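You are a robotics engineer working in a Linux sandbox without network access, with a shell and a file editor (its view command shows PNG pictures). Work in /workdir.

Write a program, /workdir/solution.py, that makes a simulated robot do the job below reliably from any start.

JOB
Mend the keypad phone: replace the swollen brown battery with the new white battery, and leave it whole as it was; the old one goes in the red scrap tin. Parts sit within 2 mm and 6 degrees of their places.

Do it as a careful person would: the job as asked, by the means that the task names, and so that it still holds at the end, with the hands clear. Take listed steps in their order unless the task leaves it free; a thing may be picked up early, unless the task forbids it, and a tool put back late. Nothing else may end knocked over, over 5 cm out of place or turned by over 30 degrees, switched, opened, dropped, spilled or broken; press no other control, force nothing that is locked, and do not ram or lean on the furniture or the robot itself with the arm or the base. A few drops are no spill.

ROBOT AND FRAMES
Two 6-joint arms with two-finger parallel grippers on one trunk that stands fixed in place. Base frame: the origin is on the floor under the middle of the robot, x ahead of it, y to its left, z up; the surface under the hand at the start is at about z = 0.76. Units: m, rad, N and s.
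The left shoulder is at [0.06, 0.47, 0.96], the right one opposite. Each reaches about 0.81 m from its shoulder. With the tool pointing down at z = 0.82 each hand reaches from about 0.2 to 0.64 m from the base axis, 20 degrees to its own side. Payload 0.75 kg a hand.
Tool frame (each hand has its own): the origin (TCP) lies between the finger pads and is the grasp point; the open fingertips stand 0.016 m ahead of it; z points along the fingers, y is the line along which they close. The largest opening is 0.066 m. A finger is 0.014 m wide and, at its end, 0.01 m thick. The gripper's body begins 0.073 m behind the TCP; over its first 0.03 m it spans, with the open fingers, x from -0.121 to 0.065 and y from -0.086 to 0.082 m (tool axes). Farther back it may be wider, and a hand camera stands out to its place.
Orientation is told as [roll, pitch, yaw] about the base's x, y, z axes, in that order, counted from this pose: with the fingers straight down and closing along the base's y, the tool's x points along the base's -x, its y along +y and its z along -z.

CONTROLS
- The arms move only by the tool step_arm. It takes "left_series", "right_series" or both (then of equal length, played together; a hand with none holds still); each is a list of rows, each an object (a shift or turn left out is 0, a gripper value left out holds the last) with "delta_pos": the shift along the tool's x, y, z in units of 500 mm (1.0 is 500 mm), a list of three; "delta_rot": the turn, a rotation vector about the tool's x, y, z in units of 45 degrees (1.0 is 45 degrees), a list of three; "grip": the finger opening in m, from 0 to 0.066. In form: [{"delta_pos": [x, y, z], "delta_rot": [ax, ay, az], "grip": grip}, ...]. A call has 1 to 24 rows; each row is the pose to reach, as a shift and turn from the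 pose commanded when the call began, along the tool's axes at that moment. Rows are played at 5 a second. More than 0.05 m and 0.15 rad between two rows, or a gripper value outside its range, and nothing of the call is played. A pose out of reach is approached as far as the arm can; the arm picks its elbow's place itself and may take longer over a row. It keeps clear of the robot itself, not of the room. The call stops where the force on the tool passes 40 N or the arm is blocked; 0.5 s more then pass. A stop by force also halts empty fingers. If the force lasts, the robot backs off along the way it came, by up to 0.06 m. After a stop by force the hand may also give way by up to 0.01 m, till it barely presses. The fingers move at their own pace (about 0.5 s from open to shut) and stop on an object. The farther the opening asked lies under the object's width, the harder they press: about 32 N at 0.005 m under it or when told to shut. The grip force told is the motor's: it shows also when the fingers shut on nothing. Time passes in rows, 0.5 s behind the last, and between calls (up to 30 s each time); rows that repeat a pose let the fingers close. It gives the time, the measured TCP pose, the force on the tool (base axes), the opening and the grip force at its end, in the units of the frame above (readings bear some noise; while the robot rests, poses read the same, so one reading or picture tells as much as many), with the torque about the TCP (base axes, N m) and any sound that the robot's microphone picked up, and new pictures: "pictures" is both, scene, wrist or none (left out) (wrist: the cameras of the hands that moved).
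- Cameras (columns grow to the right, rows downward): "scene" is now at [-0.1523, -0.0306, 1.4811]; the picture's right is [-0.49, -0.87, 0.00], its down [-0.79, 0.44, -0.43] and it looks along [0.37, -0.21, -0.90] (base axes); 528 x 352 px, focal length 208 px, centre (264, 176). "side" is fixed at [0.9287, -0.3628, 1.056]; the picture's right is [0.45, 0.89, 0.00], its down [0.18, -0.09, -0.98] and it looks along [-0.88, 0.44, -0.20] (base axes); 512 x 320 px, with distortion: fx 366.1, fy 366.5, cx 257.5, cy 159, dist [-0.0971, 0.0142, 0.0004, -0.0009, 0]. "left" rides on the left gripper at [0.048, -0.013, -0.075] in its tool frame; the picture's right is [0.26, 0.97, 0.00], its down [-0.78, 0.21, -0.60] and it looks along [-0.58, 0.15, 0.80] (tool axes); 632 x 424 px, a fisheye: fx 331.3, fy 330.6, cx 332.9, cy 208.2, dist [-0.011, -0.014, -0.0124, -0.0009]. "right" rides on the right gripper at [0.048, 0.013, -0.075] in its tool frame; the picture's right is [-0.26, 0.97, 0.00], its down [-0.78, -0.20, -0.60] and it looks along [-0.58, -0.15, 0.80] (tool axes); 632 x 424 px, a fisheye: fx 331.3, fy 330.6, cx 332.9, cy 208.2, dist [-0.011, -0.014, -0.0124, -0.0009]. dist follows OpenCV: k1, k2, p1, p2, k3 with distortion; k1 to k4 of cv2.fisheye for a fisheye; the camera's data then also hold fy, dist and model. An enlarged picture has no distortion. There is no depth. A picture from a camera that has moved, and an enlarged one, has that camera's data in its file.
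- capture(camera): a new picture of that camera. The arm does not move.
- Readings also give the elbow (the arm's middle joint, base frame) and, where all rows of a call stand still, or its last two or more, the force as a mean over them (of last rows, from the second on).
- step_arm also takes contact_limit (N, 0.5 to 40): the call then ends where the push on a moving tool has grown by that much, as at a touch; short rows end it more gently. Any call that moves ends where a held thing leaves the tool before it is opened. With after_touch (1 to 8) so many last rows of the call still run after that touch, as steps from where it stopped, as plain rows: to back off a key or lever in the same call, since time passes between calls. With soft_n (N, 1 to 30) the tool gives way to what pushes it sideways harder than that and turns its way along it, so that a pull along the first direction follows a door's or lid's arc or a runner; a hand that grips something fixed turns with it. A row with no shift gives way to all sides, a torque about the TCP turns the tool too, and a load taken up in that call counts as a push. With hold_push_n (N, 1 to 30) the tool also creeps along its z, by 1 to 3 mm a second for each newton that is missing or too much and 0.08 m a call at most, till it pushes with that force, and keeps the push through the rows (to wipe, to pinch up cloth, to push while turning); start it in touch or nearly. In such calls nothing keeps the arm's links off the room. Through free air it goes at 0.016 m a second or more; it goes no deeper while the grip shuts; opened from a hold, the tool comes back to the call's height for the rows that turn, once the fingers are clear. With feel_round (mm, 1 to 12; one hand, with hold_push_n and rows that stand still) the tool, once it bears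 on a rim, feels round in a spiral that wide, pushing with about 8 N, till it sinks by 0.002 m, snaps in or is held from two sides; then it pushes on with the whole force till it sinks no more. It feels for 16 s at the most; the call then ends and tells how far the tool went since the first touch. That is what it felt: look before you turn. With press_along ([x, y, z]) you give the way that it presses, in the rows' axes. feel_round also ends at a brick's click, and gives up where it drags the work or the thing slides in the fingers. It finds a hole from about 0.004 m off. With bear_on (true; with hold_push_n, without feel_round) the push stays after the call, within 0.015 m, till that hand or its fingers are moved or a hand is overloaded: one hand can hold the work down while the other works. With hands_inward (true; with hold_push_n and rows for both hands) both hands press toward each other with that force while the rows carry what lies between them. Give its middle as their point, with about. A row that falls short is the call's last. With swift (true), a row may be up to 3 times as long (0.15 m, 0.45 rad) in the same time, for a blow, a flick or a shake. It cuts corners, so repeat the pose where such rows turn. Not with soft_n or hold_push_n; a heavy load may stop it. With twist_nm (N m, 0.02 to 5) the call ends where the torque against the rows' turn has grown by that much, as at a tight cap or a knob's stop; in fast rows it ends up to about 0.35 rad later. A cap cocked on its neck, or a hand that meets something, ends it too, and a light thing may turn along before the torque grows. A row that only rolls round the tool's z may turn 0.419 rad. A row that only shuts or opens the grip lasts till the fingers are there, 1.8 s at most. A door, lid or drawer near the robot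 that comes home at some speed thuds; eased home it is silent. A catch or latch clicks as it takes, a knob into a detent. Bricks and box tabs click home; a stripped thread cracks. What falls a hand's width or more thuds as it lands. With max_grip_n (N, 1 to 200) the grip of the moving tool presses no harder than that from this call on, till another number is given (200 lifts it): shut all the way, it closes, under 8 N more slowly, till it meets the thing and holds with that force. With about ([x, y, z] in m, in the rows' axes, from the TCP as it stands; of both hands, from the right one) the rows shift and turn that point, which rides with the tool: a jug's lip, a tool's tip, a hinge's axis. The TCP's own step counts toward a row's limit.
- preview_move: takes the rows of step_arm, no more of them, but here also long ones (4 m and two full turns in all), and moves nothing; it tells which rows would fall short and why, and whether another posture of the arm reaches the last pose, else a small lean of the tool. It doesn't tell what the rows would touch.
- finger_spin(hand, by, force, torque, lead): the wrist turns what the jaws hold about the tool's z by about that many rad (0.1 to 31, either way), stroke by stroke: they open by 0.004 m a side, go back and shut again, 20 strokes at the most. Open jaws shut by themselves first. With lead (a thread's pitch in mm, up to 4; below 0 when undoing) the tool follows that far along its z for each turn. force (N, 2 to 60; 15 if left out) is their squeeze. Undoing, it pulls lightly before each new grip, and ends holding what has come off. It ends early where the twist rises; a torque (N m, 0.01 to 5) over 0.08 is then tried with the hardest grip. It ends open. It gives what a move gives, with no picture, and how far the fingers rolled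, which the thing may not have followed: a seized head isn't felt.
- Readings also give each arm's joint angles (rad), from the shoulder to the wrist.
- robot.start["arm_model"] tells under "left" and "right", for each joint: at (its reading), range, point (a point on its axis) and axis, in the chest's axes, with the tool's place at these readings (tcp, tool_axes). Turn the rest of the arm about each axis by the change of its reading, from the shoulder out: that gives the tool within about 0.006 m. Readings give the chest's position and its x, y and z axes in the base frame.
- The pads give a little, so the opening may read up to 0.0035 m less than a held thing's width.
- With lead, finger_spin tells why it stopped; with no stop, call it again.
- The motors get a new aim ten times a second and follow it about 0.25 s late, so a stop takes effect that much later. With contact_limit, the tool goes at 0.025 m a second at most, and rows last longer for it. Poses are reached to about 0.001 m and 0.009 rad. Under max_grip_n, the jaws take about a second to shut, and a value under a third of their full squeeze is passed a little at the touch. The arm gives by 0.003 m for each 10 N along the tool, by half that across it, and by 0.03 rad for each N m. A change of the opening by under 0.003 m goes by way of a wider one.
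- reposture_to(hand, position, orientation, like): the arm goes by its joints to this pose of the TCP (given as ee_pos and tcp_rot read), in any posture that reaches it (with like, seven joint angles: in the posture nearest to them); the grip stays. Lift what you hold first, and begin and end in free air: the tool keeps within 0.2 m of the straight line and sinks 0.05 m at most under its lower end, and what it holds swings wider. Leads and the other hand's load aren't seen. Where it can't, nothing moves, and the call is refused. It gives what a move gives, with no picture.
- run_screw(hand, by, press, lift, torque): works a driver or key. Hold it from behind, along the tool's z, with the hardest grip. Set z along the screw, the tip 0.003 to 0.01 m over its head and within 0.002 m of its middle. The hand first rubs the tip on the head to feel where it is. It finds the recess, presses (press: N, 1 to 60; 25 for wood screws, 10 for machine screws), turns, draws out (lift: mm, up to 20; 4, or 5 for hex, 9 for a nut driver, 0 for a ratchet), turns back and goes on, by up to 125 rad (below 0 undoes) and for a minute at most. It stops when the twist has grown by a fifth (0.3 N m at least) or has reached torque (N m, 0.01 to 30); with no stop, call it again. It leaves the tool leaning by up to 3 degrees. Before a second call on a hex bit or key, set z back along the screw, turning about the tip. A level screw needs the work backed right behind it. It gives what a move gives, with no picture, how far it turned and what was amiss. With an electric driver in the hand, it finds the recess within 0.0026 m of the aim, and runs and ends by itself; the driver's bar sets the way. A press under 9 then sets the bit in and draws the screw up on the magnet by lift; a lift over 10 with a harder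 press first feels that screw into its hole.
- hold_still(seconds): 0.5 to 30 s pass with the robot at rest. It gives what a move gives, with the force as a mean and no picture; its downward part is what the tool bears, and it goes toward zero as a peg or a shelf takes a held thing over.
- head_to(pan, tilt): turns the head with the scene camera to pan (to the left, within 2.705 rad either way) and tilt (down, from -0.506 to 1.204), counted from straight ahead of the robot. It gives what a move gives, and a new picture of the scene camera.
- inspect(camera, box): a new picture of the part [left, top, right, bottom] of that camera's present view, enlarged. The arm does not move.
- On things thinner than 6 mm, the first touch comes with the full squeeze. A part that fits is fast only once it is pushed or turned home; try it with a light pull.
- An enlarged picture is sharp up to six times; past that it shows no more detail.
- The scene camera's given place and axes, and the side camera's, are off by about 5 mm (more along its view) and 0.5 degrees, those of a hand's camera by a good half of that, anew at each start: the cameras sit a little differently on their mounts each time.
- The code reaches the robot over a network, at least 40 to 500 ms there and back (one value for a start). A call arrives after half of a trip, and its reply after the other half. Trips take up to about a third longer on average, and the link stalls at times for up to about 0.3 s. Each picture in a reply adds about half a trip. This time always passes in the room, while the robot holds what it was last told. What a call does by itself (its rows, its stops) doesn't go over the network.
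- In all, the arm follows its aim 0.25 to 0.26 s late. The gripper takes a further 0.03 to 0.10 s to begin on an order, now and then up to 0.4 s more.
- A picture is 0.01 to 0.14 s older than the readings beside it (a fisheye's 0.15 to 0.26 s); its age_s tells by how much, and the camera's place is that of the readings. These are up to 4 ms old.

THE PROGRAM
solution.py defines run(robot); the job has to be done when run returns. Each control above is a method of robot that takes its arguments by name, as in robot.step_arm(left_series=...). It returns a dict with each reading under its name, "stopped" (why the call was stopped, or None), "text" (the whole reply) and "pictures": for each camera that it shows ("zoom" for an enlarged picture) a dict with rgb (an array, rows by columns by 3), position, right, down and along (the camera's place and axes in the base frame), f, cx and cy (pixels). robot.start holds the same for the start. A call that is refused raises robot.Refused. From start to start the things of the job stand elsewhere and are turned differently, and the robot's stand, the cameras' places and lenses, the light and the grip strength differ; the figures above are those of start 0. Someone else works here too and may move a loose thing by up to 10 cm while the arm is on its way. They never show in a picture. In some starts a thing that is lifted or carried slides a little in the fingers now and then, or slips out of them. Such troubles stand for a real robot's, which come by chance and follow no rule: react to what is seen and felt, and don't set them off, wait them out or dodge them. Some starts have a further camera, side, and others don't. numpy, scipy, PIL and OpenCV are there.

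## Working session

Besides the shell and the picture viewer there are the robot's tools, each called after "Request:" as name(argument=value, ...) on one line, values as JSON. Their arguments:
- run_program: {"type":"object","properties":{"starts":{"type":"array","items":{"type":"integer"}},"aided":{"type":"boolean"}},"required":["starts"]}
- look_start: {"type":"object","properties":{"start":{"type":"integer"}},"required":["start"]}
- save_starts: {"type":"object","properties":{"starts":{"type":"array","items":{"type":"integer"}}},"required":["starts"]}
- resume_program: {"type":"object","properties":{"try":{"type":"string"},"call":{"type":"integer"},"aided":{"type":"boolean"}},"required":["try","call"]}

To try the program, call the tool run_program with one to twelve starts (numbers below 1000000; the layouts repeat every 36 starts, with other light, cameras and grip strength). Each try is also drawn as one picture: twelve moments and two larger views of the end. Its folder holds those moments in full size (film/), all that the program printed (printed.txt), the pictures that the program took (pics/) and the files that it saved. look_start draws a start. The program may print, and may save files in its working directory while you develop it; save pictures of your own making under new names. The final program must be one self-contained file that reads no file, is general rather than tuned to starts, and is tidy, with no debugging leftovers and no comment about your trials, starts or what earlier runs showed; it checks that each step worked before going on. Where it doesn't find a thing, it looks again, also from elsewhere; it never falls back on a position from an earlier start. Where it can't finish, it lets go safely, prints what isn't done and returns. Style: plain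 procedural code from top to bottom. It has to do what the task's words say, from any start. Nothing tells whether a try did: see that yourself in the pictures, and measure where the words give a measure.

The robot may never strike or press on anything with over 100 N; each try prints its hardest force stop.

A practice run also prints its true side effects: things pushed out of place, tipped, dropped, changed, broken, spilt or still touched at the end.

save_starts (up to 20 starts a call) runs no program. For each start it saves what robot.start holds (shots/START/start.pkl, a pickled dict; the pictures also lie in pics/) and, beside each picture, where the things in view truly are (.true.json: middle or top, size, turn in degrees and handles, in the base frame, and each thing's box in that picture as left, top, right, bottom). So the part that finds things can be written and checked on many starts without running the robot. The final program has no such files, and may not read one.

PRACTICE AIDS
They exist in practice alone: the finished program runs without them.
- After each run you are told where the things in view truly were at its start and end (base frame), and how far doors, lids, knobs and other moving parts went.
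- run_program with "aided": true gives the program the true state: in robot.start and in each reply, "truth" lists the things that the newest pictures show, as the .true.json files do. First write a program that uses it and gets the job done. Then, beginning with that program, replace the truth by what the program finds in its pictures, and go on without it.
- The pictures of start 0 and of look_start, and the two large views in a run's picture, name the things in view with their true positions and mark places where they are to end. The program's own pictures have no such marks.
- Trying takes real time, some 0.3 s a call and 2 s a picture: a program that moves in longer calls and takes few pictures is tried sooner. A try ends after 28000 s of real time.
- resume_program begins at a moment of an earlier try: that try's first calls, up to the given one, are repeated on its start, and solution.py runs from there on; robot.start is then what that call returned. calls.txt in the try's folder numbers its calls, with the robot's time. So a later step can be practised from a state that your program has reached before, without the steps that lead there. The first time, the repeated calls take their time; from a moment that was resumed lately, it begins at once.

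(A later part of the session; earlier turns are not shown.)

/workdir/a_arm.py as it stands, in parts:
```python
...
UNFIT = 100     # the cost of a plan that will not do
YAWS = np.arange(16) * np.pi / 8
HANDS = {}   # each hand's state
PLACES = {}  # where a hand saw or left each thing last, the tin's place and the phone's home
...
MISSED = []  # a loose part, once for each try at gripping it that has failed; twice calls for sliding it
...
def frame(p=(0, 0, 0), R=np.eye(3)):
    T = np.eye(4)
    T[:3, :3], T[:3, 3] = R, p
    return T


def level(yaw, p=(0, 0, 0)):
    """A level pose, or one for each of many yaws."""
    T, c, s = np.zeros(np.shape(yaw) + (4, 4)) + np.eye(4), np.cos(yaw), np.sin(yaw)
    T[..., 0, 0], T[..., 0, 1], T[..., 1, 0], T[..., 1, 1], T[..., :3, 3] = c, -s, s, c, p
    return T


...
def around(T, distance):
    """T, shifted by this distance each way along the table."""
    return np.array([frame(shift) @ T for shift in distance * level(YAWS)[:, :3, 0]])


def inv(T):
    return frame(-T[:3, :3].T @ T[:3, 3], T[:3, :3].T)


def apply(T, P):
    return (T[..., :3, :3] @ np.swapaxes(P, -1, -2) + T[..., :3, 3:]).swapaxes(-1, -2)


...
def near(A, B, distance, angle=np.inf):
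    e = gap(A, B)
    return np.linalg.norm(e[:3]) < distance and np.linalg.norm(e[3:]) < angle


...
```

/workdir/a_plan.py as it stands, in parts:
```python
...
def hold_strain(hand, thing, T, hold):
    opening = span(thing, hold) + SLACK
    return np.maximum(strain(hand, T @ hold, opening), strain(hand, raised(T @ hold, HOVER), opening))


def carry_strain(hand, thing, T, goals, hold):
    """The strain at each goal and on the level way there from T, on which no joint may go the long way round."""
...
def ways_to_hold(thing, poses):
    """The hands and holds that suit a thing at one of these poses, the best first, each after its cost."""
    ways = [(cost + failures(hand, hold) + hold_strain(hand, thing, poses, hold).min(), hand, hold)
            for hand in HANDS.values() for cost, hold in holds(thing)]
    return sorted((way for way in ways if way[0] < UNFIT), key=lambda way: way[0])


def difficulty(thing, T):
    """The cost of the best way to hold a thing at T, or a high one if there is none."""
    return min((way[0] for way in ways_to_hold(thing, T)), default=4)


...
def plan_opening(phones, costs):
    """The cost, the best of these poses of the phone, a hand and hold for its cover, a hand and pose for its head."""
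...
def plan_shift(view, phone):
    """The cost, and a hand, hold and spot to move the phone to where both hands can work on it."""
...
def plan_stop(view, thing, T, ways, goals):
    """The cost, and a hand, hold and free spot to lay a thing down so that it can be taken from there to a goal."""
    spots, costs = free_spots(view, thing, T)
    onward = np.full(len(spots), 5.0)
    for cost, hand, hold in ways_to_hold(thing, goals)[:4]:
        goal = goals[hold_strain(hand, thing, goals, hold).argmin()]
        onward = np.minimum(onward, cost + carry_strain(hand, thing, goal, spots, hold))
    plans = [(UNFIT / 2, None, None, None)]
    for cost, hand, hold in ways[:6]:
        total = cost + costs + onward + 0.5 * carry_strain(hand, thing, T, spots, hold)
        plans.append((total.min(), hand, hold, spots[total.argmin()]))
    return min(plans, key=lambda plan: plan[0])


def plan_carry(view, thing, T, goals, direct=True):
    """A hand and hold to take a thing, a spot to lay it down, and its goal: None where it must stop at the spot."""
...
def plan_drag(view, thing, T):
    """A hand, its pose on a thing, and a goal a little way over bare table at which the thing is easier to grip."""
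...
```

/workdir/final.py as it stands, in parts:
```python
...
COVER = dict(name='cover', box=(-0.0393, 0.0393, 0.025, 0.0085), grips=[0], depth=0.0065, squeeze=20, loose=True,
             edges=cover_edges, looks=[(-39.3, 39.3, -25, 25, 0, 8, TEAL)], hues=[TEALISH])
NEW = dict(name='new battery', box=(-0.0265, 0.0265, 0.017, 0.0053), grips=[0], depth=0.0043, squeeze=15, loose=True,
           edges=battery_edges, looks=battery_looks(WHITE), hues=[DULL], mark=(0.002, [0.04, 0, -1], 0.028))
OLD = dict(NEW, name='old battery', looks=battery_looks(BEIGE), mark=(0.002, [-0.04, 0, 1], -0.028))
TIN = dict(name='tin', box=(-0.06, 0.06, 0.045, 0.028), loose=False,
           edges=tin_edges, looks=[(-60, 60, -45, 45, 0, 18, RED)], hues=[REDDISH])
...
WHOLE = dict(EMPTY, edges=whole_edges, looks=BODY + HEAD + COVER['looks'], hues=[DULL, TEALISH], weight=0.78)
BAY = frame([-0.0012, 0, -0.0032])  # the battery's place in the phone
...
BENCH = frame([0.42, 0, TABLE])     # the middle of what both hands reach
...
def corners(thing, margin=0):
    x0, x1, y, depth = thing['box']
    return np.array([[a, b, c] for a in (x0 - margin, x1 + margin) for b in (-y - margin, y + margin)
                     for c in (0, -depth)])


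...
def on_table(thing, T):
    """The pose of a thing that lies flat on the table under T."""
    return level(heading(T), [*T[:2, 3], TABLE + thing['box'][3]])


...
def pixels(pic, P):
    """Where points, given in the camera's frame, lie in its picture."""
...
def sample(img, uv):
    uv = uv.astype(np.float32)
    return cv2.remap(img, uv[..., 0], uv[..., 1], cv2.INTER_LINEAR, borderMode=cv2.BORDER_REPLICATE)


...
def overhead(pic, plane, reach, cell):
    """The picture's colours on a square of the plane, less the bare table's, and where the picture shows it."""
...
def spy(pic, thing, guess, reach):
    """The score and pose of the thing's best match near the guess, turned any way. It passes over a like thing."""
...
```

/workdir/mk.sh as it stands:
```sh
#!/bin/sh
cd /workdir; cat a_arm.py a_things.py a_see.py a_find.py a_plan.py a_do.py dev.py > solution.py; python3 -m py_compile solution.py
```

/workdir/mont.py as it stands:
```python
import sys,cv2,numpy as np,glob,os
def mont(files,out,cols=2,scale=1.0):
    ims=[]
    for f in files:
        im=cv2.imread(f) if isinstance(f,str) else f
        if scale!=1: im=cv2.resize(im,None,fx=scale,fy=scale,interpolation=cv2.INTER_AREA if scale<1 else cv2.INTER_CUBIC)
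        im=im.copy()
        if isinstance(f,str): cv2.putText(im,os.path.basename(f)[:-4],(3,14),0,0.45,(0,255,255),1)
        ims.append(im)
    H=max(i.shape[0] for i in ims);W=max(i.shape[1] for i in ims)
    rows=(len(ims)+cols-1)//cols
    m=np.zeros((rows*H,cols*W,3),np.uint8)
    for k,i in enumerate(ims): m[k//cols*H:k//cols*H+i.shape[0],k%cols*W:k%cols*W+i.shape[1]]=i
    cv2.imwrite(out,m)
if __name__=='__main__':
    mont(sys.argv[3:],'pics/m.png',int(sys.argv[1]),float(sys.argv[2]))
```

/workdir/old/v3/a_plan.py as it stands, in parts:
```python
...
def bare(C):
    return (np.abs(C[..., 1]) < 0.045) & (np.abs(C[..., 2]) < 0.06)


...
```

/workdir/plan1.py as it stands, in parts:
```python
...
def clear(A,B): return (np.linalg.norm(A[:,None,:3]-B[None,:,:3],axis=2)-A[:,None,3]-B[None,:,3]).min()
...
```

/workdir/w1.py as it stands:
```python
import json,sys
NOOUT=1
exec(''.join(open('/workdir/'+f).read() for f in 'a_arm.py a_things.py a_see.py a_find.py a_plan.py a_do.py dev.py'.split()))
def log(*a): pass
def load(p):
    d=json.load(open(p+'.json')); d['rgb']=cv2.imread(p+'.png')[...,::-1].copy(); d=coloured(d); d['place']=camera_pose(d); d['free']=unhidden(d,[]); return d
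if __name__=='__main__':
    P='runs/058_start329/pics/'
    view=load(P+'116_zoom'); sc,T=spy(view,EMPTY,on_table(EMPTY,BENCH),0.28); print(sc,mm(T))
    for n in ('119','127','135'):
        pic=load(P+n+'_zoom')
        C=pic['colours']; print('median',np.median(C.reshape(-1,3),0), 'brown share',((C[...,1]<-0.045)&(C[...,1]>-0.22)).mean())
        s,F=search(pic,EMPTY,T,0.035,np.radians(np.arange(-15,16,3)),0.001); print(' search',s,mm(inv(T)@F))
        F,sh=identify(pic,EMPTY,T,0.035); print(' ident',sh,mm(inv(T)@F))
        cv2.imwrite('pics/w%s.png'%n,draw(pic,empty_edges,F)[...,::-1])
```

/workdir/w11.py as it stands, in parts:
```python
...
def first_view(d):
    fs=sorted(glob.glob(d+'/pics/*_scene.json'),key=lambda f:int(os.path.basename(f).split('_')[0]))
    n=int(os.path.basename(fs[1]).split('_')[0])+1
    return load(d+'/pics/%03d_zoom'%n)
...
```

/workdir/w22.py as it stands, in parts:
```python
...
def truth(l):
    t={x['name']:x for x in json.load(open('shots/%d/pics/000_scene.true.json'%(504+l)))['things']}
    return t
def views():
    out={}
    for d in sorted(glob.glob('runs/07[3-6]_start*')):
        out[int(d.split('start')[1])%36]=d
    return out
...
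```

View /workdir/pics/m0.png

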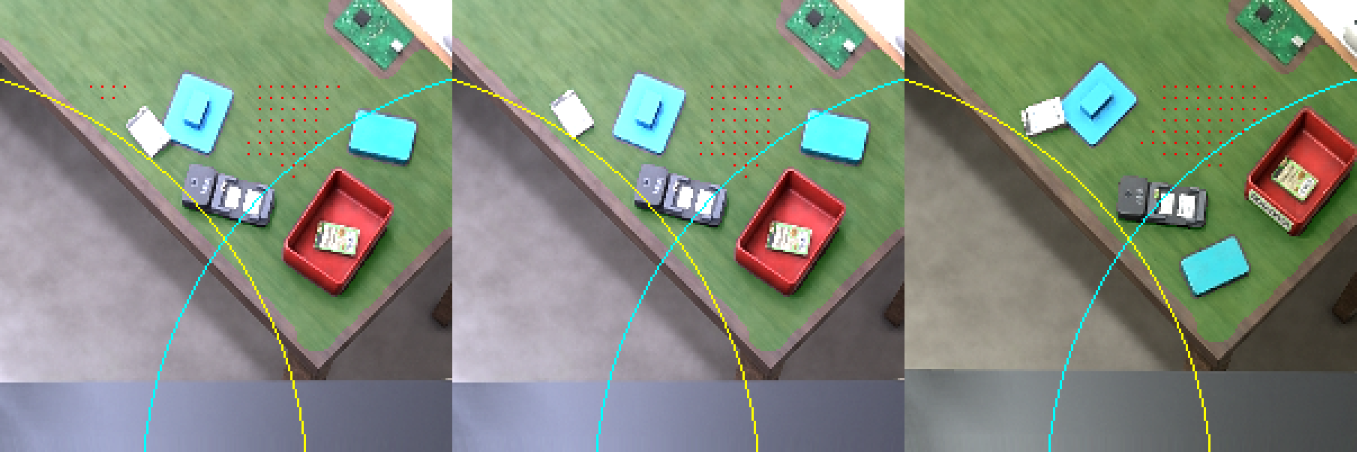

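```bash
cd /workdir; export OMP_NUM_THREADS=1; python3 - <<'EOF'
p=open('a_plan.py').read()
def rep(s,a,b):
    assert s.count(a)==1,(s.count(a),a); return s.replace(a,b)
p=rep(p,'''    onward = np.full(len(spots), 5.0)
    for cost, hand, hold in ways_to_hold(thing, goals)[:4]:
        goal = goals[hold_strain(hand, thing, goals, hold).argmin()]
        onward = np.minimum(onward, cost + carry_strain(hand, thing, goal, spots, hold))
''','''    onward = 4.5 + 10 * np.linalg.norm(spots[:, :2, 3] - goals[0, :2, 3], axis=1)  # by way of a further stop
    endings = ways_to_hold(thing, goals)
    for hand in HANDS.values():
        for cost, _, hold in [way for way in endings if way[1] is hand][:4]:
            goal = goals[hold_strain(hand, thing, goals, hold).argmin()]
            onward = np.minimum(onward, cost + carry_strain(hand, thing, goal, spots, hold))
''')
open('a_plan.py','w').write(p)
EOF
cat > w27.py <<'EOF'
# plays the whole chain of plans on a picture into which the things are painted
from w22 import *
import w1, time
def plog(*a):
    if VERB and 'plan' in str(a[0]): print(*[round(float(v),2) if isinstance(v,(float,np.floating)) else v for v in a])
w1.log=plog; VERB='-v' in sys.argv
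def paint(view,thing,T,colour,margin):
    P=apply(inv(view['place'])@T,corners(thing,margin)); C=view['colours']
    cv2.fillConvexPoly(C,cv2.convexHull(pixels(view,P).astype(np.int32)),[float(c) for c in colour])
def chain(view0,t,d):
    c=np.array(t['teal battery cover']['centre']); PLACES.clear(); MISSED.clear()
    tin=spy(view0,TIN,on_table(TIN,BENCH),0.28)[1]; phone=spy(view0,WHOLE,on_table(WHOLE,BENCH),0.28)[1]
    err=phone[:3,3]-c; err[2]=0; S=frame([*d,0]-err); base=dict(view0,place=S@view0['place'],colours=view0['colours'].copy())
    PLACES['tin']=tin=S@tin; phone=S@phone
    b=t['new white battery']; new=on_table(NEW,level(np.radians(b['yaw']+90),np.add(b['centre'],[*d,0])))
    C,sh=overhead(base,BENCH,0.3,0.003); s=np.arange(-100,101)*0.003; x,y=np.meshgrid(s,s)
    raw=sample(base['colours'],pixels(base,apply(inv(base['place'])@BENCH,np.dstack([x,y,0*x])))); table=np.median(raw[bare(C)&sh],0)
    paint(base,WHOLE,phone,table,0.006); paint(base,NEW,new,table,0.004)
    things={'phone':(WHOLE,phone),'new':(NEW,new)}
    def view():
        v=dict(base,colours=base['colours'].copy())
        for th,T in things.values(): paint(v,th,T,table+[0,0.1,-0.07],0.001)
        return v
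    out=[]; home=phone
    for _ in range(5):
        v=view(); cost,*plan=plan_opening(phone[None],0); shifted,*shift=plan_shift(v,phone) if cost>0.9 else (UNFIT,)
        if min(cost,shifted)>5: phone=plan_drag(v,WHOLE,phone)[2]; out.append('DRAG')
        elif shifted+0.3<cost: phone=shift[2]; out.append('shift%.1f'%shifted)
        else: out.append('open%.1f'%cost); break
        things['phone']=(WHOLE,phone)
    else: return out+['FAIL open']
    c,_,_,spot=plan_stop(v,COVER,phone,[(0,plan[1],plan[2])],phone[None]); out.append('cov%.1f'%c)
    if spot is None: return out+['FAIL spot']
    things['cover']=(COVER,spot)
    def bring(key,thing,T,goals):
        for k in range(8):
            v=view()
            try: h,o,spot,g=plan_carry(v,thing,T,goals)
            except Setback:
                if not thing['loose']: out.append('FAIL '+key); return
                try: T=plan_drag(v,thing,T)[2]
                except Setback: out.append('FAIL drag '+key); return
                out.append('DRAG '+key); things[key]=(thing,T); continue
            if g is not None: out.append(key+'>'+h['name'][0]); things.pop(key,0); return
            T=spot; things[key]=(thing,T); out.append(key+'-stop'); thing=dict(thing,loose=True) if thing['name']=='old battery' else thing
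        out.append('FAIL '+key)
    bring('old',dict(OLD,loose=False),phone@BAY,np.vstack([tin@level(YAWS,[x,0,-0.0185]) for x in (-0.012,0,0.012)]))
    bring('new',NEW,new,(phone@BAY)[None])
    bring('cover',COVER,things['cover'][1],phone[None])
    if not near(phone,home,0.032,0.25):
        if difficulty(WHOLE,home)>3: home=min(around(home,0.02),key=lambda T:difficulty(WHOLE,T)); out.append('beside')
        bring('phone',WHOLE,phone,home[None])
    return out
if __name__=='__main__':
  V=views(); D=eval(sys.argv[1])
  for l in [int(a) for a in sys.argv[2:] if a!='-v']:
    v=first_view(V[l]); t=truth(l)
    for d in D:
        t0=time.time(); print(l,d,' '.join(chain(v,t,np.array(d)/1000)),'%.0fs'%(time.time()-t0),flush=True)
EOF
python3 w27.py "[(0,0),(10,-9),(20,0)]" 3 -v > o1.txt 2>&1 & python3 w27.py "[(0,0),(10,-9),(20,0)]" 14 -v > o2.txt 2>&1; wait; cat o1.txt o2.txt
```

```text
   plan old battery stop 2.68 right n-0.15 [ 500. -210.  -36.] direct 2.08 right n-0.15
   plan new battery stop 2.35 left E+0.30 [455.   30.   16.5] direct 4.08 left n-0.45
   plan new battery stop 1.69 right n-0.45 [ 500.  -210.   -28.5] direct 0.93 left n-0.60
   plan cover stop 50.0 direct 1.02 left F+0.45
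3 (0, 0) open1.3 cov3.7 old>r new-stop new>l cover>l 26s
   plan old battery stop 3.66 right n-0.30 [ 530. -105.   54.] direct 2.59 right n-0.15
   plan new battery stop 5.41 left E-0.45 [605.  150.  106.5]
   plan new battery stop 5.35 left F-0.45 [ 530.   105.  -163.5] direct 2.56 left F-0.60
   plan cover stop 2.08 right F+0.30 [ 545.  -105.    76.5] direct 0.80 right F+0.30
   plan phone stop 3.37 right n-0.45@48 [ 530. -195.   54.] direct 2.48 right n-0.45@48
3 (10, -9) shift1.4 open0.4 cov1.0 old>r new-stop new>l cover>r phone>r 29s
   plan old battery stop 3.85 right n-0.30 [ 530.  -105.    31.5] direct 2.64 right n-0.30
   plan new battery stop 4.96 left E-0.45 [605.  165.  106.5]
   plan new battery stop 5.76 left F-0.60 [545. -30. 129.] direct 1.88 left F-0.60
   plan cover stop 2.11 right F+0.30 [545. -90.  54.] direct 0.80 right F+0.30
   plan phone stop 4.34 right n-0.45@48 [ 530. -210.   54.] direct 3.27 right n-0.45@48
3 (20, 0) shift1.9 open0.4 cov1.1 old>r new-stop new>l cover>r phone>r 30s
   plan old battery stop 3.62 left n-0.60 [410. -30. -87.] direct 207.81 left n-0.45
   plan old battery stop 1.07 right n+0.15 [ 350.  -165.   -64.5] direct 0.31 right n+0.15
   plan new battery stop 6.3 left n+0.30 [410.  -15.   82.5] direct 204.46 left n+0.30
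   plan new battery stop 2.29 right n-0.15 [ 320.  -135.   -52.5] direct 202.81 right n-0.15
   plan new battery stop 1.68 right n+0.15 [410.  -15.  -97.5] direct 0.99 left n-0.60
   plan cover stop 8.77 right n+0.30 [ 590. -135. -132.] direct 1.60 left F+0.45
14 (0, 0) open1.9 cov2.3 old-stop old>r new-stop new-stop new>l cover>l 25s
   plan old battery stop 3.59 left n-0.45 [ 320.  -120.   -64.5] direct 4.04 right n+0.45
   plan old battery stop 0.47 right n-0.00 [ 380. -180.  -42.] direct 0.00 right n-0.00
   plan new battery stop 3.71 left F-0.45 [ 320.  -120.   127.5] direct 204.58 left n+0.30
   plan new battery stop 2.38 right n-0.00 [ 395. -165.  -30.] direct 2.25 right F-0.45
   plan cover stop 2.49 right n+0.15 [ 350.  -150.   -64.5] direct 0.92 left F+0.45
   plan phone stop 3.21 right n+0.45@48 [ 365. -105.  -42.] direct 104.16 right n+0.15@48
   plan phone stop 0.94 right n-0.00@48 [ 365.  -105.    25.5] direct 0.86 right n-0.30@48
14 (10, -9) shift2.6 open0.4 cov1.2 old-stop old>r new-stop new>r cover>l beside phone-stop phone>r 34s
   plan old battery stop 3.78 left n-0.45 [ 335.  -105.   -64.5] direct 4.03 right n+0.45
   plan new battery stop 3.95 left F-0.45 [ 335.  -120.   127.5] direct 204.66 left n+0.30
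   plan new battery stop 2.55 right n-0.00 [ 395.  -165.   -52.5] direct 2.23 right F-0.45
   plan cover stop 2.82 right n+0.15 [ 380.  -165.   -19.5] direct 0.92 left F+0.45
   plan phone stop 5.31 right n+0.45@48 [440. -45. -87.] direct 4.29 left n-0.60@15
14 (20, 0) shift2.6 open0.4 cov1.2 old>r new-stop new>r cover>l beside phone>l 26s
```

```bash
cd /workdir; export OMP_NUM_THREADS=1; ./mk.sh; (nohup nice python3 w27.py "[(0,0),(15,8)]" 13 33 25 12 26 24 29 17 16 35 1 0 2 4 5 6 7 8 9 10 11 15 18 19 20 21 22 23 27 28 30 31 32 34 > o1.txt 2>&1 &)
```

```text
(no output)
```

Request:
run_program(starts=[435,471,446,445,481,501,493,480])

```text
start 435: the program ran to its end; ended at 810 s after 332 calls; force stops 0; side effects: none; picture: runs/078_start435/film.png
truly, at the start (base frame, m): black keypad phone middle [0.476, -0.069, 0.768], turned -125.0 degrees; new white battery middle [0.531, 0.109, 0.765], turned -51.0 degrees; teal battery cover middle [0.461, -0.058, 0.772], turned -125.0 degrees; tin top [0.384, -0.135, 0.764], turned 55.0 degrees; red scrap tin middle [0.384, -0.135, 0.774], turned 55.0 degrees; battery rest middle [0.557, 0.046, 0.766], turned -111.0 degrees; soldering iron power button middle [0.573, -0.382, 0.796], slid to -0.0 (shut 0.0, open 0.002); charging board middle [0.665, -0.184, 0.763], turned -131.0 degrees; cordless soldering iron middle [0.62, -0.43, 0.786], turned -45.0 degrees
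truly, at the end (base frame, m): black keypad phone middle [0.482, -0.07, 0.768], turned -126.0 degrees; new white battery middle [0.466, -0.058, 0.77], turned -126.0 degrees; teal battery cover middle [0.467, -0.059, 0.772], turned -126.0 degrees; swollen brown battery middle [0.389, -0.133, 0.767], turned -11.0 degrees; tin top [0.384, -0.134, 0.764], turned 56.0 degrees; red scrap tin middle [0.384, -0.134, 0.774], turned 56.0 degrees; soldering iron power button middle [0.573, -0.382, 0.796], slid to -0.0 (shut 0.0, open 0.002); cordless soldering iron middle [0.62, -0.43, 0.786], turned -45.0 degrees; power bank button middle [0.614, -0.325, 0.779], slid to -0.0 (shut 0.0, open 0.002); soldering iron rest middle [0.607, -0.416, 0.774], turned -45.0 degrees; wireless power bank middle [0.689, -0.364, 0.769], turned -135.0 degrees
truly, parts that move: soldering iron power button slides from 0 (shut) to 2 (open) mm: -0 at the start, -0 to -0 on the way, -0 at the end; power bank button slides from 0 (shut) to 2 (open) mm: -0 at the start, -0 to -0 on the way, -0 at the end; charger lid turns from 0 (shut) to 105 (open) degrees: -0 at the start, -0 to -0 on the way, -0 at the end; hot plate dial turns from -50 (shut) to 50 (open) degrees: -50 at the start, -50 to -50 on the way, -50 at the end; charger power button slides from 0 (shut) to 2 (open) mm: -0 at the start, -0 to -0 on the way, -0 at the end; hot plate power button slides from 0 (shut) to 2 (open) mm: -0 at the start, -0 to -0 on the way, -0 at the end
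The phone is mended.

start 471: the program ran to its end; ended at 459 s after 197 calls; force stops 0; side effects: none; picture: runs/078_start471/film.png
truly, at the start (base frame, m): black keypad phone middle [0.476, -0.069, 0.768], turned -125.0 degrees; new white battery middle [0.531, 0.109, 0.765], turned -51.0 degrees; teal battery cover middle [0.461, -0.058, 0.772], turned -125.0 degrees; tin top [0.384, -0.135, 0.764], turned 56.0 degrees; red scrap tin middle [0.384, -0.135, 0.774], turned 56.0 degrees; power bank button middle [0.615, -0.324, 0.779], slid to -0.0 (shut 0.0, open 0.002); battery rest middle [0.557, 0.046, 0.766], turned -111.0 degrees; cordless soldering iron middle [0.621, -0.429, 0.786], turned -45.0 degrees; soldering iron rest middle [0.607, -0.416, 0.774], turned -45.0 degrees; charging board middle [0.665, -0.184, 0.763], turned -131.0 degrees; wireless power bank middle [0.69, -0.364, 0.769], turned -135.0 degrees; charger power button middle [0.739, -0.289, 0.785], slid to -0.0 (shut 0.0, open 0.002)
truly, at the end (base frame, m): black keypad phone middle [0.478, -0.066, 0.768], turned -125.0 degrees; new white battery middle [0.462, -0.055, 0.77], turned -125.0 degrees; teal battery cover middle [0.463, -0.056, 0.772], turned -125.0 degrees; swollen brown battery middle [0.387, -0.139, 0.767], turned -57.0 degrees; tin top [0.386, -0.139, 0.764], turned 56.0 degrees; red scrap tin middle [0.386, -0.139, 0.774], turned 56.0 degrees; soldering iron power button middle [0.573, -0.382, 0.796], slid to -0.0 (shut 0.0, open 0.002); cordless soldering iron middle [0.621, -0.429, 0.786], turned -45.0 degrees; power bank button middle [0.615, -0.324, 0.779], slid to -0.0 (shut 0.0, open 0.002); soldering iron rest middle [0.607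, -0.416, 0.774], turned -45.0 degrees; wireless power bank middle [0.69, -0.364, 0.769], turned -135.0 degrees
truly, parts that move: power bank button slides from 0 (shut) to 2 (open) mm: -0 at the start, -0 to -0 on the way, -0 at the end; charger power button slides from 0 (shut) to 2 (open) mm: -0 at the start, -0 to -0 on the way, -0 at the end; soldering iron power button slides from 0 (shut) to 2 (open) mm: -0 at the start, -0 to -0 on the way, -0 at the end; charger lid turns from 0 (shut) to 105 (open) degrees: -0 at the start, -0 to -0 on the way, -0 at the end; hot plate dial turns from -50 (shut) to 50 (open) degrees: -50 at the start, -50 to -50 on the way, -50 at the end
Setback: the new battery is not where it was
The phone is mended.

start 446: the program ran to its end; ended at 618 s after 245 calls; force stops 0; side effects: none; picture: runs/078_start446/film.png
truly, at the start (base frame, m): black keypad phone middle [0.5, -0.063, 0.768], turned -130.0 degrees; new white battery middle [0.539, 0.12, 0.765], turned 15.0 degrees; teal battery cover middle [0.486, -0.051, 0.772], turned -130.0 degrees; tin top [0.463, -0.217, 0.764], turned -129.0 degrees; red scrap tin middle [0.463, -0.217, 0.774], turned -129.0 degrees; battery rest middle [0.559, 0.051, 0.766], turned -134.0 degrees; power bank button middle [0.614, -0.325, 0.779], slid to -0.0 (shut 0.0, open 0.002); charging board middle [0.665, -0.184, 0.763], turned -131.0 degrees; cordless soldering iron middle [0.62, -0.43, 0.786], turned -45.0 degrees
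truly, at the end (base frame, m): black keypad phone middle [0.482, -0.068, 0.768], turned -125.0 degrees; new white battery middle [0.465, -0.057, 0.77], turned -126.0 degrees; teal battery cover middle [0.467, -0.058, 0.772], turned -125.0 degrees; swollen brown battery middle [0.461, -0.208, 0.767], turned -36.0 degrees; tin top [0.462, -0.215, 0.764], turned -129.0 degrees; red scrap tin middle [0.462, -0.215, 0.774], turned -129.0 degrees; soldering iron power button middle [0.573, -0.382, 0.796], slid to -0.0 (shut 0.0, open 0.002); cordless soldering iron middle [0.62, -0.43, 0.786], turned -45.0 degrees; power bank button middle [0.614, -0.325, 0.779], slid to -0.0 (shut 0.0, open 0.002); soldering iron rest middle [0.607, -0.416, 0.774], turned -45.0 degrees; wireless power bank middle [0.689, -0.364, 0.769], turned -135.0 degrees
truly, parts that move: power bank button slides from 0 (shut) to 2 (open) mm: -0 at the start, -0 to -0 on the way, -0 at the end; soldering iron power button slides from 0 (shut) to 2 (open) mm: -0 at the start, -0 to -0 on the way, -0 at the end; charger power button slides from 0 (shut) to 2 (open) mm: -0 at the start, -0 to -0 on the way, -0 at the end; charger lid turns from 0 (shut) to 105 (open) degrees: -0 at the start, -0 to -0 on the way, -0 at the end; hot plate dial turns from -50 (shut) to 50 (open) degrees: -50 at the start, -50 to -50 on the way, -50 at the end
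The phone is mended.

start 445: the program ran to its end; ended at 686 s after 265 calls; force stops 0; side effects: none; picture: runs/078_start445/film.png
truly, at the start (base frame, m): black keypad phone middle [0.504, 0.058, 0.768], turned -91.0 degrees; new white battery middle [0.353, 0.076, 0.763], turned -113.0 degrees; teal battery cover middle [0.485, 0.059, 0.772], turned -91.0 degrees; tin top [0.439, -0.074, 0.764], turned 166.0 degrees; red scrap tin middle [0.439, -0.074, 0.774], turned 166.0 degrees; battery rest middle [0.456, 0.161, 0.766], turned -110.0 degrees; charging board middle [0.65, 0.09, 0.763], turned -86.0 degrees; power bank button middle [0.714, -0.045, 0.779], slid to -0.0 (shut 0.0, open 0.002); soldering iron power button middle [0.725, -0.115, 0.796], slid to -0.0 (shut 0.0, open 0.002)
truly, at the end (base frame, m): black keypad phone middle [0.506, 0.068, 0.768], turned -89.0 degrees; new white battery middle [0.486, 0.068, 0.77], turned -89.0 degrees; teal battery cover middle [0.487, 0.068, 0.772], turned -88.0 degrees; swollen brown battery middle [0.45, -0.063, 0.767], turned 55.0 degrees; tin top [0.439, -0.074, 0.764], turned 166.0 degrees; battery rest middle [0.456, 0.161, 0.766], turned -110.0 degrees; red scrap tin middle [0.439, -0.074, 0.774], turned 166.0 degrees; red opened phone middle [0.635, 0.42, 0.764], turned -90.0 degrees
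truly, parts that move: power bank button slides from 0 (shut) to 2 (open) mm: -0 at the start, -0 to -0 on the way, -0 at the end; soldering iron power button slides from 0 (shut) to 2 (open) mm: -0 at the start, -0 to -0 on the way, -0 at the end; charger lid turns from 0 (shut) to 105 (open) degrees: -0 at the start, -0 to -0 on the way, -0 at the end; hot plate dial turns from -50 (shut) to 50 (open) degrees: -50 at the start, -50 to -50 on the way, -50 at the end; charger power button slides from 0 (shut) to 2 (open) mm: -0 at the start, -0 to -0 on the way, -0 at the end
Setback: the phone is not where it was
The phone is mended.

start 481: the program ran to its end; ended at 531 s after 232 calls; force stops 0; side effects: none; picture: runs/078_start481/film.png
truly, at the start (base frame, m): black keypad phone middle [0.504, 0.058, 0.768], turned -91.0 degrees; new white battery middle [0.353, 0.076, 0.763], turned -113.0 degrees; teal battery cover middle [0.485, 0.059, 0.772], turned -91.0 degrees; tin top [0.439, -0.074, 0.764], turned 166.0 degrees; battery rest middle [0.456, 0.162, 0.766], turned -110.0 degrees; red scrap tin middle [0.439, -0.074, 0.774], turned 166.0 degrees; charging board middle [0.65, 0.09, 0.763], turned -86.0 degrees; red opened phone middle [0.635, 0.42, 0.764], turned -90.0 degrees
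truly, at the end (base frame, m): black keypad phone middle [0.508, 0.066, 0.768], turned -89.0 degrees; new white battery middle [0.487, 0.066, 0.77], turned -89.0 degrees; teal battery cover middle [0.489, 0.065, 0.772], turned -89.0 degrees; swollen brown battery middle [0.445, -0.064, 0.767], turned 55.0 degrees; tin top [0.439, -0.074, 0.764], turned 166.0 degrees; battery rest middle [0.458, 0.162, 0.766], turned -109.0 degrees; red scrap tin middle [0.439, -0.074, 0.774], turned 166.0 degrees; red opened phone middle [0.635, 0.42, 0.764], turned -90.0 degrees
truly, parts that move: power bank button slides from 0 (shut) to 2 (open) mm: -0 at the start, -0 to -0 on the way, -0 at the end; charger power button slides from 0 (shut) to 2 (open) mm: -0 at the start, -0 to -0 on the way, -0 at the end; charger lid turns from 0 (shut) to 105 (open) degrees: -0 at the start, -0 to -0 on the way, -0 at the end; hot plate dial turns from -50 (shut) to 50 (open) degrees: -50 at the start, -50 to -50 on the way, -50 at the end; hot plate power button slides from 0 (shut) to 2 (open) mm: -0 at the start, -0 to -0 on the way, -0 at the end
Setback: the phone is not where it was
The phone is mended.

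start 501: the program ran to its end; ended at 538 s after 224 calls; force stops 0; side effects: none; picture: runs/078_start501/film.png
truly, at the start (base frame, m): black keypad phone middle [0.463, -0.058, 0.768], turned -140.0 degrees; new white battery middle [0.492, 0.078, 0.763], turned 145.0 degrees; teal battery cover middle [0.451, -0.044, 0.772], turned -140.0 degrees; tin top [0.407, -0.167, 0.764], turned -116.0 degrees; soldering iron power button middle [0.573, -0.382, 0.796], slid to -0.0 (shut 0.0, open 0.002); red scrap tin middle [0.407, -0.167, 0.774], turned -116.0 degrees; power bank button middle [0.614, -0.325, 0.779], slid to -0.0 (shut 0.0, open 0.002); cordless soldering iron middle [0.62, -0.43, 0.786], turned -45.0 degrees; soldering iron rest middle [0.607, -0.416, 0.774], turned -45.0 degrees; charging board middle [0.665, -0.184, 0.763], turned -131.0 degrees; battery rest middle [0.569, 0.027, 0.766], turned -110.0 degrees; wireless power bank middle [0.689, -0.364, 0.769], turned -135.0 degrees; charger power button middle [0.739, -0.289, 0.785], slid to -0.0 (shut 0.0, open 0.002); charger lid middle [0.804, -0.308, 0.793], turned to -0.0 degrees (shut 0.0, open 105.0); battery charger middle [0.795, -0.301, 0.774], turned -135.0 degrees
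truly, at the end (base frame, m): black keypad phone middle [0.467, -0.056, 0.768], turned -138.0 degrees; new white battery middle [0.453, -0.041, 0.77], turned -137.0 degrees; teal battery cover middle [0.454, -0.042, 0.772], turned -138.0 degrees; swollen brown battery middle [0.405, -0.165, 0.767], turned 176.0 degrees; tin top [0.407, -0.167, 0.764], turned -116.0 degrees; red scrap tin middle [0.407, -0.167, 0.774], turned -116.0 degrees; soldering iron power button middle [0.573, -0.382, 0.796], slid to -0.0 (shut 0.0, open 0.002); cordless soldering iron middle [0.62, -0.43, 0.786], turned -45.0 degrees; power bank button middle [0.614, -0.325, 0.779], slid to -0.0 (shut 0.0, open 0.002); soldering iron rest middle [0.607, -0.416, 0.774], turned -45.0 degrees; wireless power bank middle [0.689, -0.364, 0.769], turned -135.0 degrees
truly, parts that move: soldering iron power button slides from 0 (shut) to 2 (open) mm: -0 at the start, -0 to -0 on the way, -0 at the end; power bank button slides from 0 (shut) to 2 (open) mm: -0 at the start, -0 to -0 on the way, -0 at the end; charger power button slides from 0 (shut) to 2 (open) mm: -0 at the start, -0 to -0 on the way, -0 at the end; charger lid turns from 0 (shut) to 105 (open) degrees: -0 at the start, -0 to -0 on the way, -0 at the end; hot plate dial turns from -50 (shut) to 50 (open) degrees: -50 at the start, -50 to -50 on the way, -50 at the end
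Setback: the new battery is not where it was
The phone is mended.

start 493: the program ran to its end; ended at 490 s after 223 calls; force stops 0; side effects: none; picture: runs/078_start493/film.png
truly, at the start (base frame, m): black keypad phone middle [0.448, 0.003, 0.768], turned -133.0 degrees; new white battery middle [0.529, 0.103, 0.763], turned -133.0 degrees; teal battery cover middle [0.435, 0.015, 0.772], turned -133.0 degrees; tin top [0.438, -0.165, 0.764], turned 129.0 degrees; red scrap tin middle [0.438, -0.165, 0.774], turned 129.0 degrees; battery rest middle [0.54, -0.084, 0.766], turned -131.0 degrees
truly, at the end (base frame, m): black keypad phone middle [0.454, 0.003, 0.768], turned -132.0 degrees; new white battery middle [0.439, 0.017, 0.77], turned -132.0 degrees; teal battery cover middle [0.44, 0.015, 0.772], turned -132.0 degrees; swollen brown battery middle [0.438, -0.161, 0.767], turned -141.0 degrees; tin top [0.438, -0.164, 0.764], turned 129.0 degrees; red scrap tin middle [0.438, -0.164, 0.774], turned 129.0 degrees; soldering iron power button middle [0.573, -0.382, 0.796], slid to -0.0 (shut 0.0, open 0.002); cordless soldering iron middle [0.621, -0.429, 0.786], turned -45.0 degrees; power bank button middle [0.615, -0.324, 0.779], slid to -0.0 (shut 0.0, open 0.002); soldering iron rest middle [0.607, -0.416, 0.774], turned -45.0 degrees; battery rest middle [0.54, -0.084, 0.766], turned -131.0 degrees; wireless power bank middle [0.69, -0.364, 0.769], turned -135.0 degrees
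truly, parts that move: soldering iron power button slides from 0 (shut) to 2 (open) mm: -0 at the start, -0 to -0 on the way, -0 at the end; power bank button slides from 0 (shut) to 2 (open) mm: -0 at the start, -0 to -0 on the way, -0 at the end; charger power button slides from 0 (shut) to 2 (open) mm: -0 at the start, -0 to -0 on the way, -0 at the end; hot plate dial turns from -50 (shut) to 50 (open) degrees: -50 at the start, -50 to -50 on the way, -50 at the end; charger lid turns from 0 (shut) to 105 (open) degrees: -0 at the start, -0 to -0 on the way, -0 at the end
The phone is mended.

start 480: the program ran to its end; ended at 552 s after 218 calls; force stops 0; side effects: none; picture: runs/078_start480/film.png
truly, at the start (base frame, m): black keypad phone middle [0.471, -0.179, 0.768], turned -64.0 degrees; new white battery middle [0.436, -0.1, 0.763], turned -38.0 degrees; teal battery cover middle [0.454, -0.187, 0.772], turned -64.0 degrees; tin top [0.31, -0.144, 0.764], turned -1.0 degrees; battery rest middle [0.318, 0.05, 0.766], turned -91.0 degrees; red scrap tin middle [0.31, -0.144, 0.774], turned -1.0 degrees; charging board middle [0.6, -0.01, 0.763], turned -86.0 degrees; power bank button middle [0.664, -0.145, 0.779], slid to -0.0 (shut 0.0, open 0.002); soldering iron power button middle [0.675, -0.215, 0.796], slid to -0.0 (shut 0.0, open 0.002); charger power button middle [0.727, -0.032, 0.785], slid to -0.0 (shut 0.0, open 0.002); red opened phone middle [0.585, 0.32, 0.764], turned -90.0 degrees; cordless soldering iron middle [0.742, -0.215, 0.786], turned 0.0 degrees
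truly, at the end (base frame, m): black keypad phone middle [0.466, -0.173, 0.768], turned -60.0 degrees; new white battery middle [0.449, -0.183, 0.77], turned -60.0 degrees; teal battery cover middle [0.45, -0.182, 0.772], turned -60.0 degrees; swollen brown battery middle [0.312, -0.141, 0.767], turned -91.0 degrees; tin top [0.31, -0.144, 0.764], turned -1.0 degrees; red scrap tin middle [0.31, -0.144, 0.774], turned -1.0 degrees; red opened phone middle [0.585, 0.32, 0.764], turned -90.0 degrees; battery rest middle [0.318, 0.05, 0.766], turned -91.0 degrees; soldering iron power button middle [0.675, -0.215, 0.796], slid to -0.0 (shut 0.0, open 0.002)
truly, parts that move: power bank button slides from 0 (shut) to 2 (open) mm: -0 at the start, -0 to -0 on the way, -0 at the end; soldering iron power button slides from 0 (shut) to 2 (open) mm: -0 at the start, -0 to -0 on the way, -0 at the end; charger power button slides from 0 (shut) to 2 (open) mm: -0 at the start, -0 to -0 on the way, -0 at the end; charger lid turns from 0 (shut) to 105 (open) degrees: -0 at the start, -0 to -0 on the way, -0 at the end; hot plate dial turns from -50 (shut) to 50 (open) degrees: -50 at the start, -50 to -50 on the way, -50 at the end
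The phone is mended.
```

```bash
cd /workdir; cat o1.txt; for r in 445 481 471 501; do echo == $r; grep -B9 SETBACK runs/078_start$r/out.txt | cut -c1-170; done
```

```text
13 (0, 0) shift2.1 open0.4 cov0.8 old>r new>l cover>l phone>l 24s
13 (15, 8) shift2.1 open0.6 cov2.8 old>r new>l cover>r phone>l 23s
33 (0, 0) shift0.8 open0.4 cov2.0 old>r new>l cover>l phone>r 89s
33 (15, 8) shift1.7 open0.4 cov1.7 old>r new>l cover>l phone>l 38s
25 (0, 0) shift1.6 open0.4 cov0.9 old-stop old>r new>l cover>l phone>l 80s
25 (15, 8) shift1.9 open0.4 cov1.2 old>r new>l cover>r phone>l 42s
12 (0, 0) shift1.2 open0.4 cov0.7 old>r new>r cover>r phone>r 96s
12 (15, 8) shift1.3 open0.4 cov0.6 old>r new-stop new>r cover>l phone>r 77s
26 (0, 0) shift0.6 open0.4 cov0.7 old>r new>r cover>r phone>r 77s
26 (15, 8) shift0.9 open0.4 cov1.0 old>r new>r cover>r phone>r 57s
24 (0, 0) shift0.5 open0.4 cov0.9 old>r new>r cover>l phone>l 76s
24 (15, 8) shift0.5 open0.4 cov1.1 old>r new-stop new>l cover>l phone>l 71s
29 (0, 0) shift0.6 open0.4 cov0.5 old>r new>r cover>r phone>r 33s
29 (15, 8) shift0.7 open0.4 cov0.6 old>r new>r cover>r phone>r 44s
17 (0, 0) shift0.7 open0.5 cov0.3 old>r new-stop new>r cover>r phone>r 34s
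17 (15, 8) shift0.7 open0.5 cov0.4 old>r new-stop new>r cover>r phone>r 42s
16 (0, 0) shift0.5 open0.4 cov0.4 old>r new-stop new>l cover>r phone>r 33s
16 (15, 8) shift0.6 open0.4 cov0.4 old>r new-stop new>l cover>r phone>r 25s
35 (0, 0) shift0.8 open0.4 cov0.5 old>r new>l cover>l phone>l 30s
35 (15, 8) shift0.8 open0.4 cov0.6 old>r new>l cover>l phone>l 23s
1 (0, 0) shift0.5 open0.4 cov0.2 old-stop old>r new-stop new>l cover>l phone>l 26s
1 (15, 8) shift0.5 open0.4 cov0.2 old-stop old>r new-stop new>l cover>l phone>l 26s
0 (0, 0) open0.5 cov0.6 old>r new>r cover>l 15s
0 (15, 8) open0.7 cov0.6 old>r new>r cover>l 14s
2 (0, 0) shift0.4 open0.4 cov0.5 old>r new>l cover>l phone>r 23s
2 (15, 8) shift0.5 open0.4 cov0.6 old>r new>l cover>l phone>r 24s
4 (0, 0) shift0.6 open0.4 cov0.6 old>r new>l cover>r phone>r 23s
4 (15, 8) shift0.6 open0.4 cov0.4 old>r new-stop new>r cover>r phone>r 24s
5 (0, 0) shift0.5 open0.4 cov0.7 old>r new-stop new>r cover>r phone>r 25s
5 (15, 8) shift0.5 open0.4 cov0.8 old>r new-stop new>l cover>r phone>r 24s
== 445
   seen 50 call 152 COVER 0.966 d [ 1.31 -2.62  0.22  0.01 -0.36 -0.2 ]
   close left 0 [ 1.21  1.14 -0.22  0.2   0.14  0.14]
   seen 51 call 155 COVER 0.98 d [ 1.27 -0.04  0.76  0.37 -0.01 -0.17]
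   seen 52 call 155 head_edges 0.094 d [-3.79 -2.01 -0.08 -0.09  0.01 -0.12]
   seen 53 call 157 COVER 1.0 d [ 0.02  0.01 -0.02  0.08 -0.03  0.  ]
   seen 54 call 159 COVER 0.95 d [ 0.05 -0.01  0.2   0.   -0.17  0.04]
   seen 55 call 159 LOADED 0.25 d [ 0.88 -2.82  1.75 -0.04 -0.17 -0.54]
   seen 56 call 159 LOADED 0.25 d [ 0.62 -2.45  0.74  2.54 -3.83 -0.39]
   seen 57 call 159 LOADED 0.25 d [-0.08  0.82  0.63 -0.02 -0.06 -0.23]
SETBACK the phone is not where it was
== 481
   spy TIN 0.28 0.813 [ 439.42  -76.98 -105.  ]
   spy WITH_OLD 0.055 0.85 [ 379.87  190.31 -106.02]
   spy EMPTY 0.055 0.67 [ 380.81  191.05 -109.02]
   spy WITH_OLD 0.28 0.849 [ 380.34  190.11 -108.  ]
   spy EMPTY 0.28 0.67 [ 380.65  191.06 -108.  ]
   spy other 0.1 0.145 [461.93 171.19  37.98]
   spy other 0.1 0.145 [461.93 171.19  37.98]
   plan old battery stop 2.388 left n-0.00 [ 365.     -0.   -151.02] direct 2.66 left n-0.45
   seen 17 call 73 LOADED 0.431 d [-15.53 -11.53 -10.29  -0.99   4.85  -7.14]
SETBACK the phone is not where it was
== 471
   spy other 0.1 0.093 [ 538.04   36.75 -177.94]
   spy other 0.1 0.093 [ 538.04   36.75 -177.94]
   plan new battery stop 1.13 right n-0.30 [ 500.   -210.     15.56] direct 0.38 right n-0.30
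   seen 29 call 100 EMPTY 0.867 d [-1.07 10.09  0.82  0.89  1.98  0.54]
   spy NEW 0.04 0.83 [446.35  28.25  44.07]
   seen 30 call 102 BATT 0.993 d [-4.56  0.78  3.85  1.26 -1.84  0.  ]
   seen 31 call 104 BATT 0.051 d [-2.92  0.4  -1.18  0.05 -0.04 -0.13]
   seen 32 call 104 BATT 0.0 d [0. 0. 0. 0. 0. 0.]
   seen 33 call 104 BATT 0.105 d [ 0.27  0.49 -0.01  0.08 -0.01 -0.2 ]
SETBACK the new battery is not where it was
== 501
   spy NEW 0.02 passes over 0.218 [493.69 134.27  79.19]
   spy NEW 0.02 passes over 0.733 [526.25 151.09  58.7 ]
   spy NEW 0.02 passes over 0.182 [490.32 130.21 108.35]
   spy NEW 0.02 passes over 0.703 [523.65 150.25  58.7 ]
   spy NEW 0.02 passes over 0.116 [ 538.9   123.04 -165.92]
   spy NEW 0.02 passes over 0.674 [520.82 139.83  55.77]
   spy NEW 0.02 passes over 0.09 [539.3  122.04   2.94]
   seen 28 call 101 BATT 0.16 d [   7.86    1.72  -14.81  -12.14   -5.69 -160.32]
   seen 29 call 101 BATT 0.273 d [ -0.67  14.1    8.98   3.84 -19.38 -27.23]
SETBACK the new battery is not where it was
```

```bash
cd /workdir; export OMP_NUM_THREADS=1; grep -B24 SETBACK runs/078_start501/out.txt | head -18| cut -c1-170; grep -A14 SETBACK runs/078_start501/out.txt | cut -c1-170; python3 mont.py 3 0.75 runs/078_start445/seen055.jpg runs/078_start481/seen017.jpg runs/078_start481/seen018.jpg runs/078_start471/seen031.jpg runs/078_start501/seen028.jpg runs/078_start501/seen030.jpg
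```

```text
   plan new battery stop 2.385 left E-0.30 [560. 135. -81.] direct 1.44 left n-0.30
   seen 26 call 99 EMPTY 0.924 d [-3.26 -5.05  0.49 -3.15  0.66 -1.84]
   spy NEW 0.04 0.484 [ 513.94  128.19 -126.  ]
   seen 27 call 101 BATT 0.583 d [-16.19   0.58   0.45  -3.06   3.86 178.66]
   spy NEW 0.02 passes over 0.651 [531.47 153.64  45.  ]
   spy NEW 0.02 passes over 0.179 [504.17 135.87  66.  ]
   spy NEW 0.02 passes over 0.661 [530.49 143.36  46.97]
   spy NEW 0.02 passes over 0.127 [495.   125.99  49.9 ]
   spy NEW 0.02 passes over 0.723 [533.53 145.59  44.04]
   spy NEW 0.02 passes over 0.181 [500.77 128.83  67.48]
   spy NEW 0.02 passes over 0.724 [530.2  145.3   44.04]
   spy NEW 0.02 passes over 0.194 [502.13 134.93  82.11]
   spy NEW 0.02 passes over 0.7 [528.76 144.62  44.04]
   spy NEW 0.02 passes over 0.211 [503.13 136.08  29.37]
   spy NEW 0.02 passes over 0.697 [526.03 147.1   58.7 ]
   spy NEW 0.02 passes over 0.218 [493.69 134.27  79.19]
   spy NEW 0.02 passes over 0.733 [526.25 151.09  58.7 ]
   spy NEW 0.02 passes over 0.182 [490.32 130.21 108.35]
SETBACK the new battery is not where it was
fit_new_battery call 101
   spy TIN 0.055 0.512 [ 413.18 -160.8   154.28]
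   spy TIN 0.28 0.509 [ 413.92 -160.62  153.  ]
   spy EMPTY 0.055 0.789 [450.64  -1.96 -91.51]
   spy WITH_NEW 0.055 0.768 [449.53  -3.77 -91.51]
   spy EMPTY 0.28 0.791 [451.25  -1.7  -93.  ]
   spy WITH_NEW 0.28 0.77 [449.29  -3.7  -90.  ]
   spy NEW 0.055 0.56 [454.17  19.22 171.  ]
   spy NEW 0.28 0.828 [ 528.37  142.02 -126.  ]
   spy other 0.1 0.511 [ 564.01   42.19 -117.  ]
   spy other 0.1 0.511 [ 564.01   42.19 -117.  ]
   plan new battery stop 2.478 left E-0.15 [ 500.    75.  -103.5] direct 1.29 left n-0.30
   seen 30 call 108 EMPTY 0.94 d [-3.44 -5.91 -0.44 -3.29  0.68 -1.47]
   spy NEW 0.04 0.899 [ 519.11  136.46 -126.  ]
```

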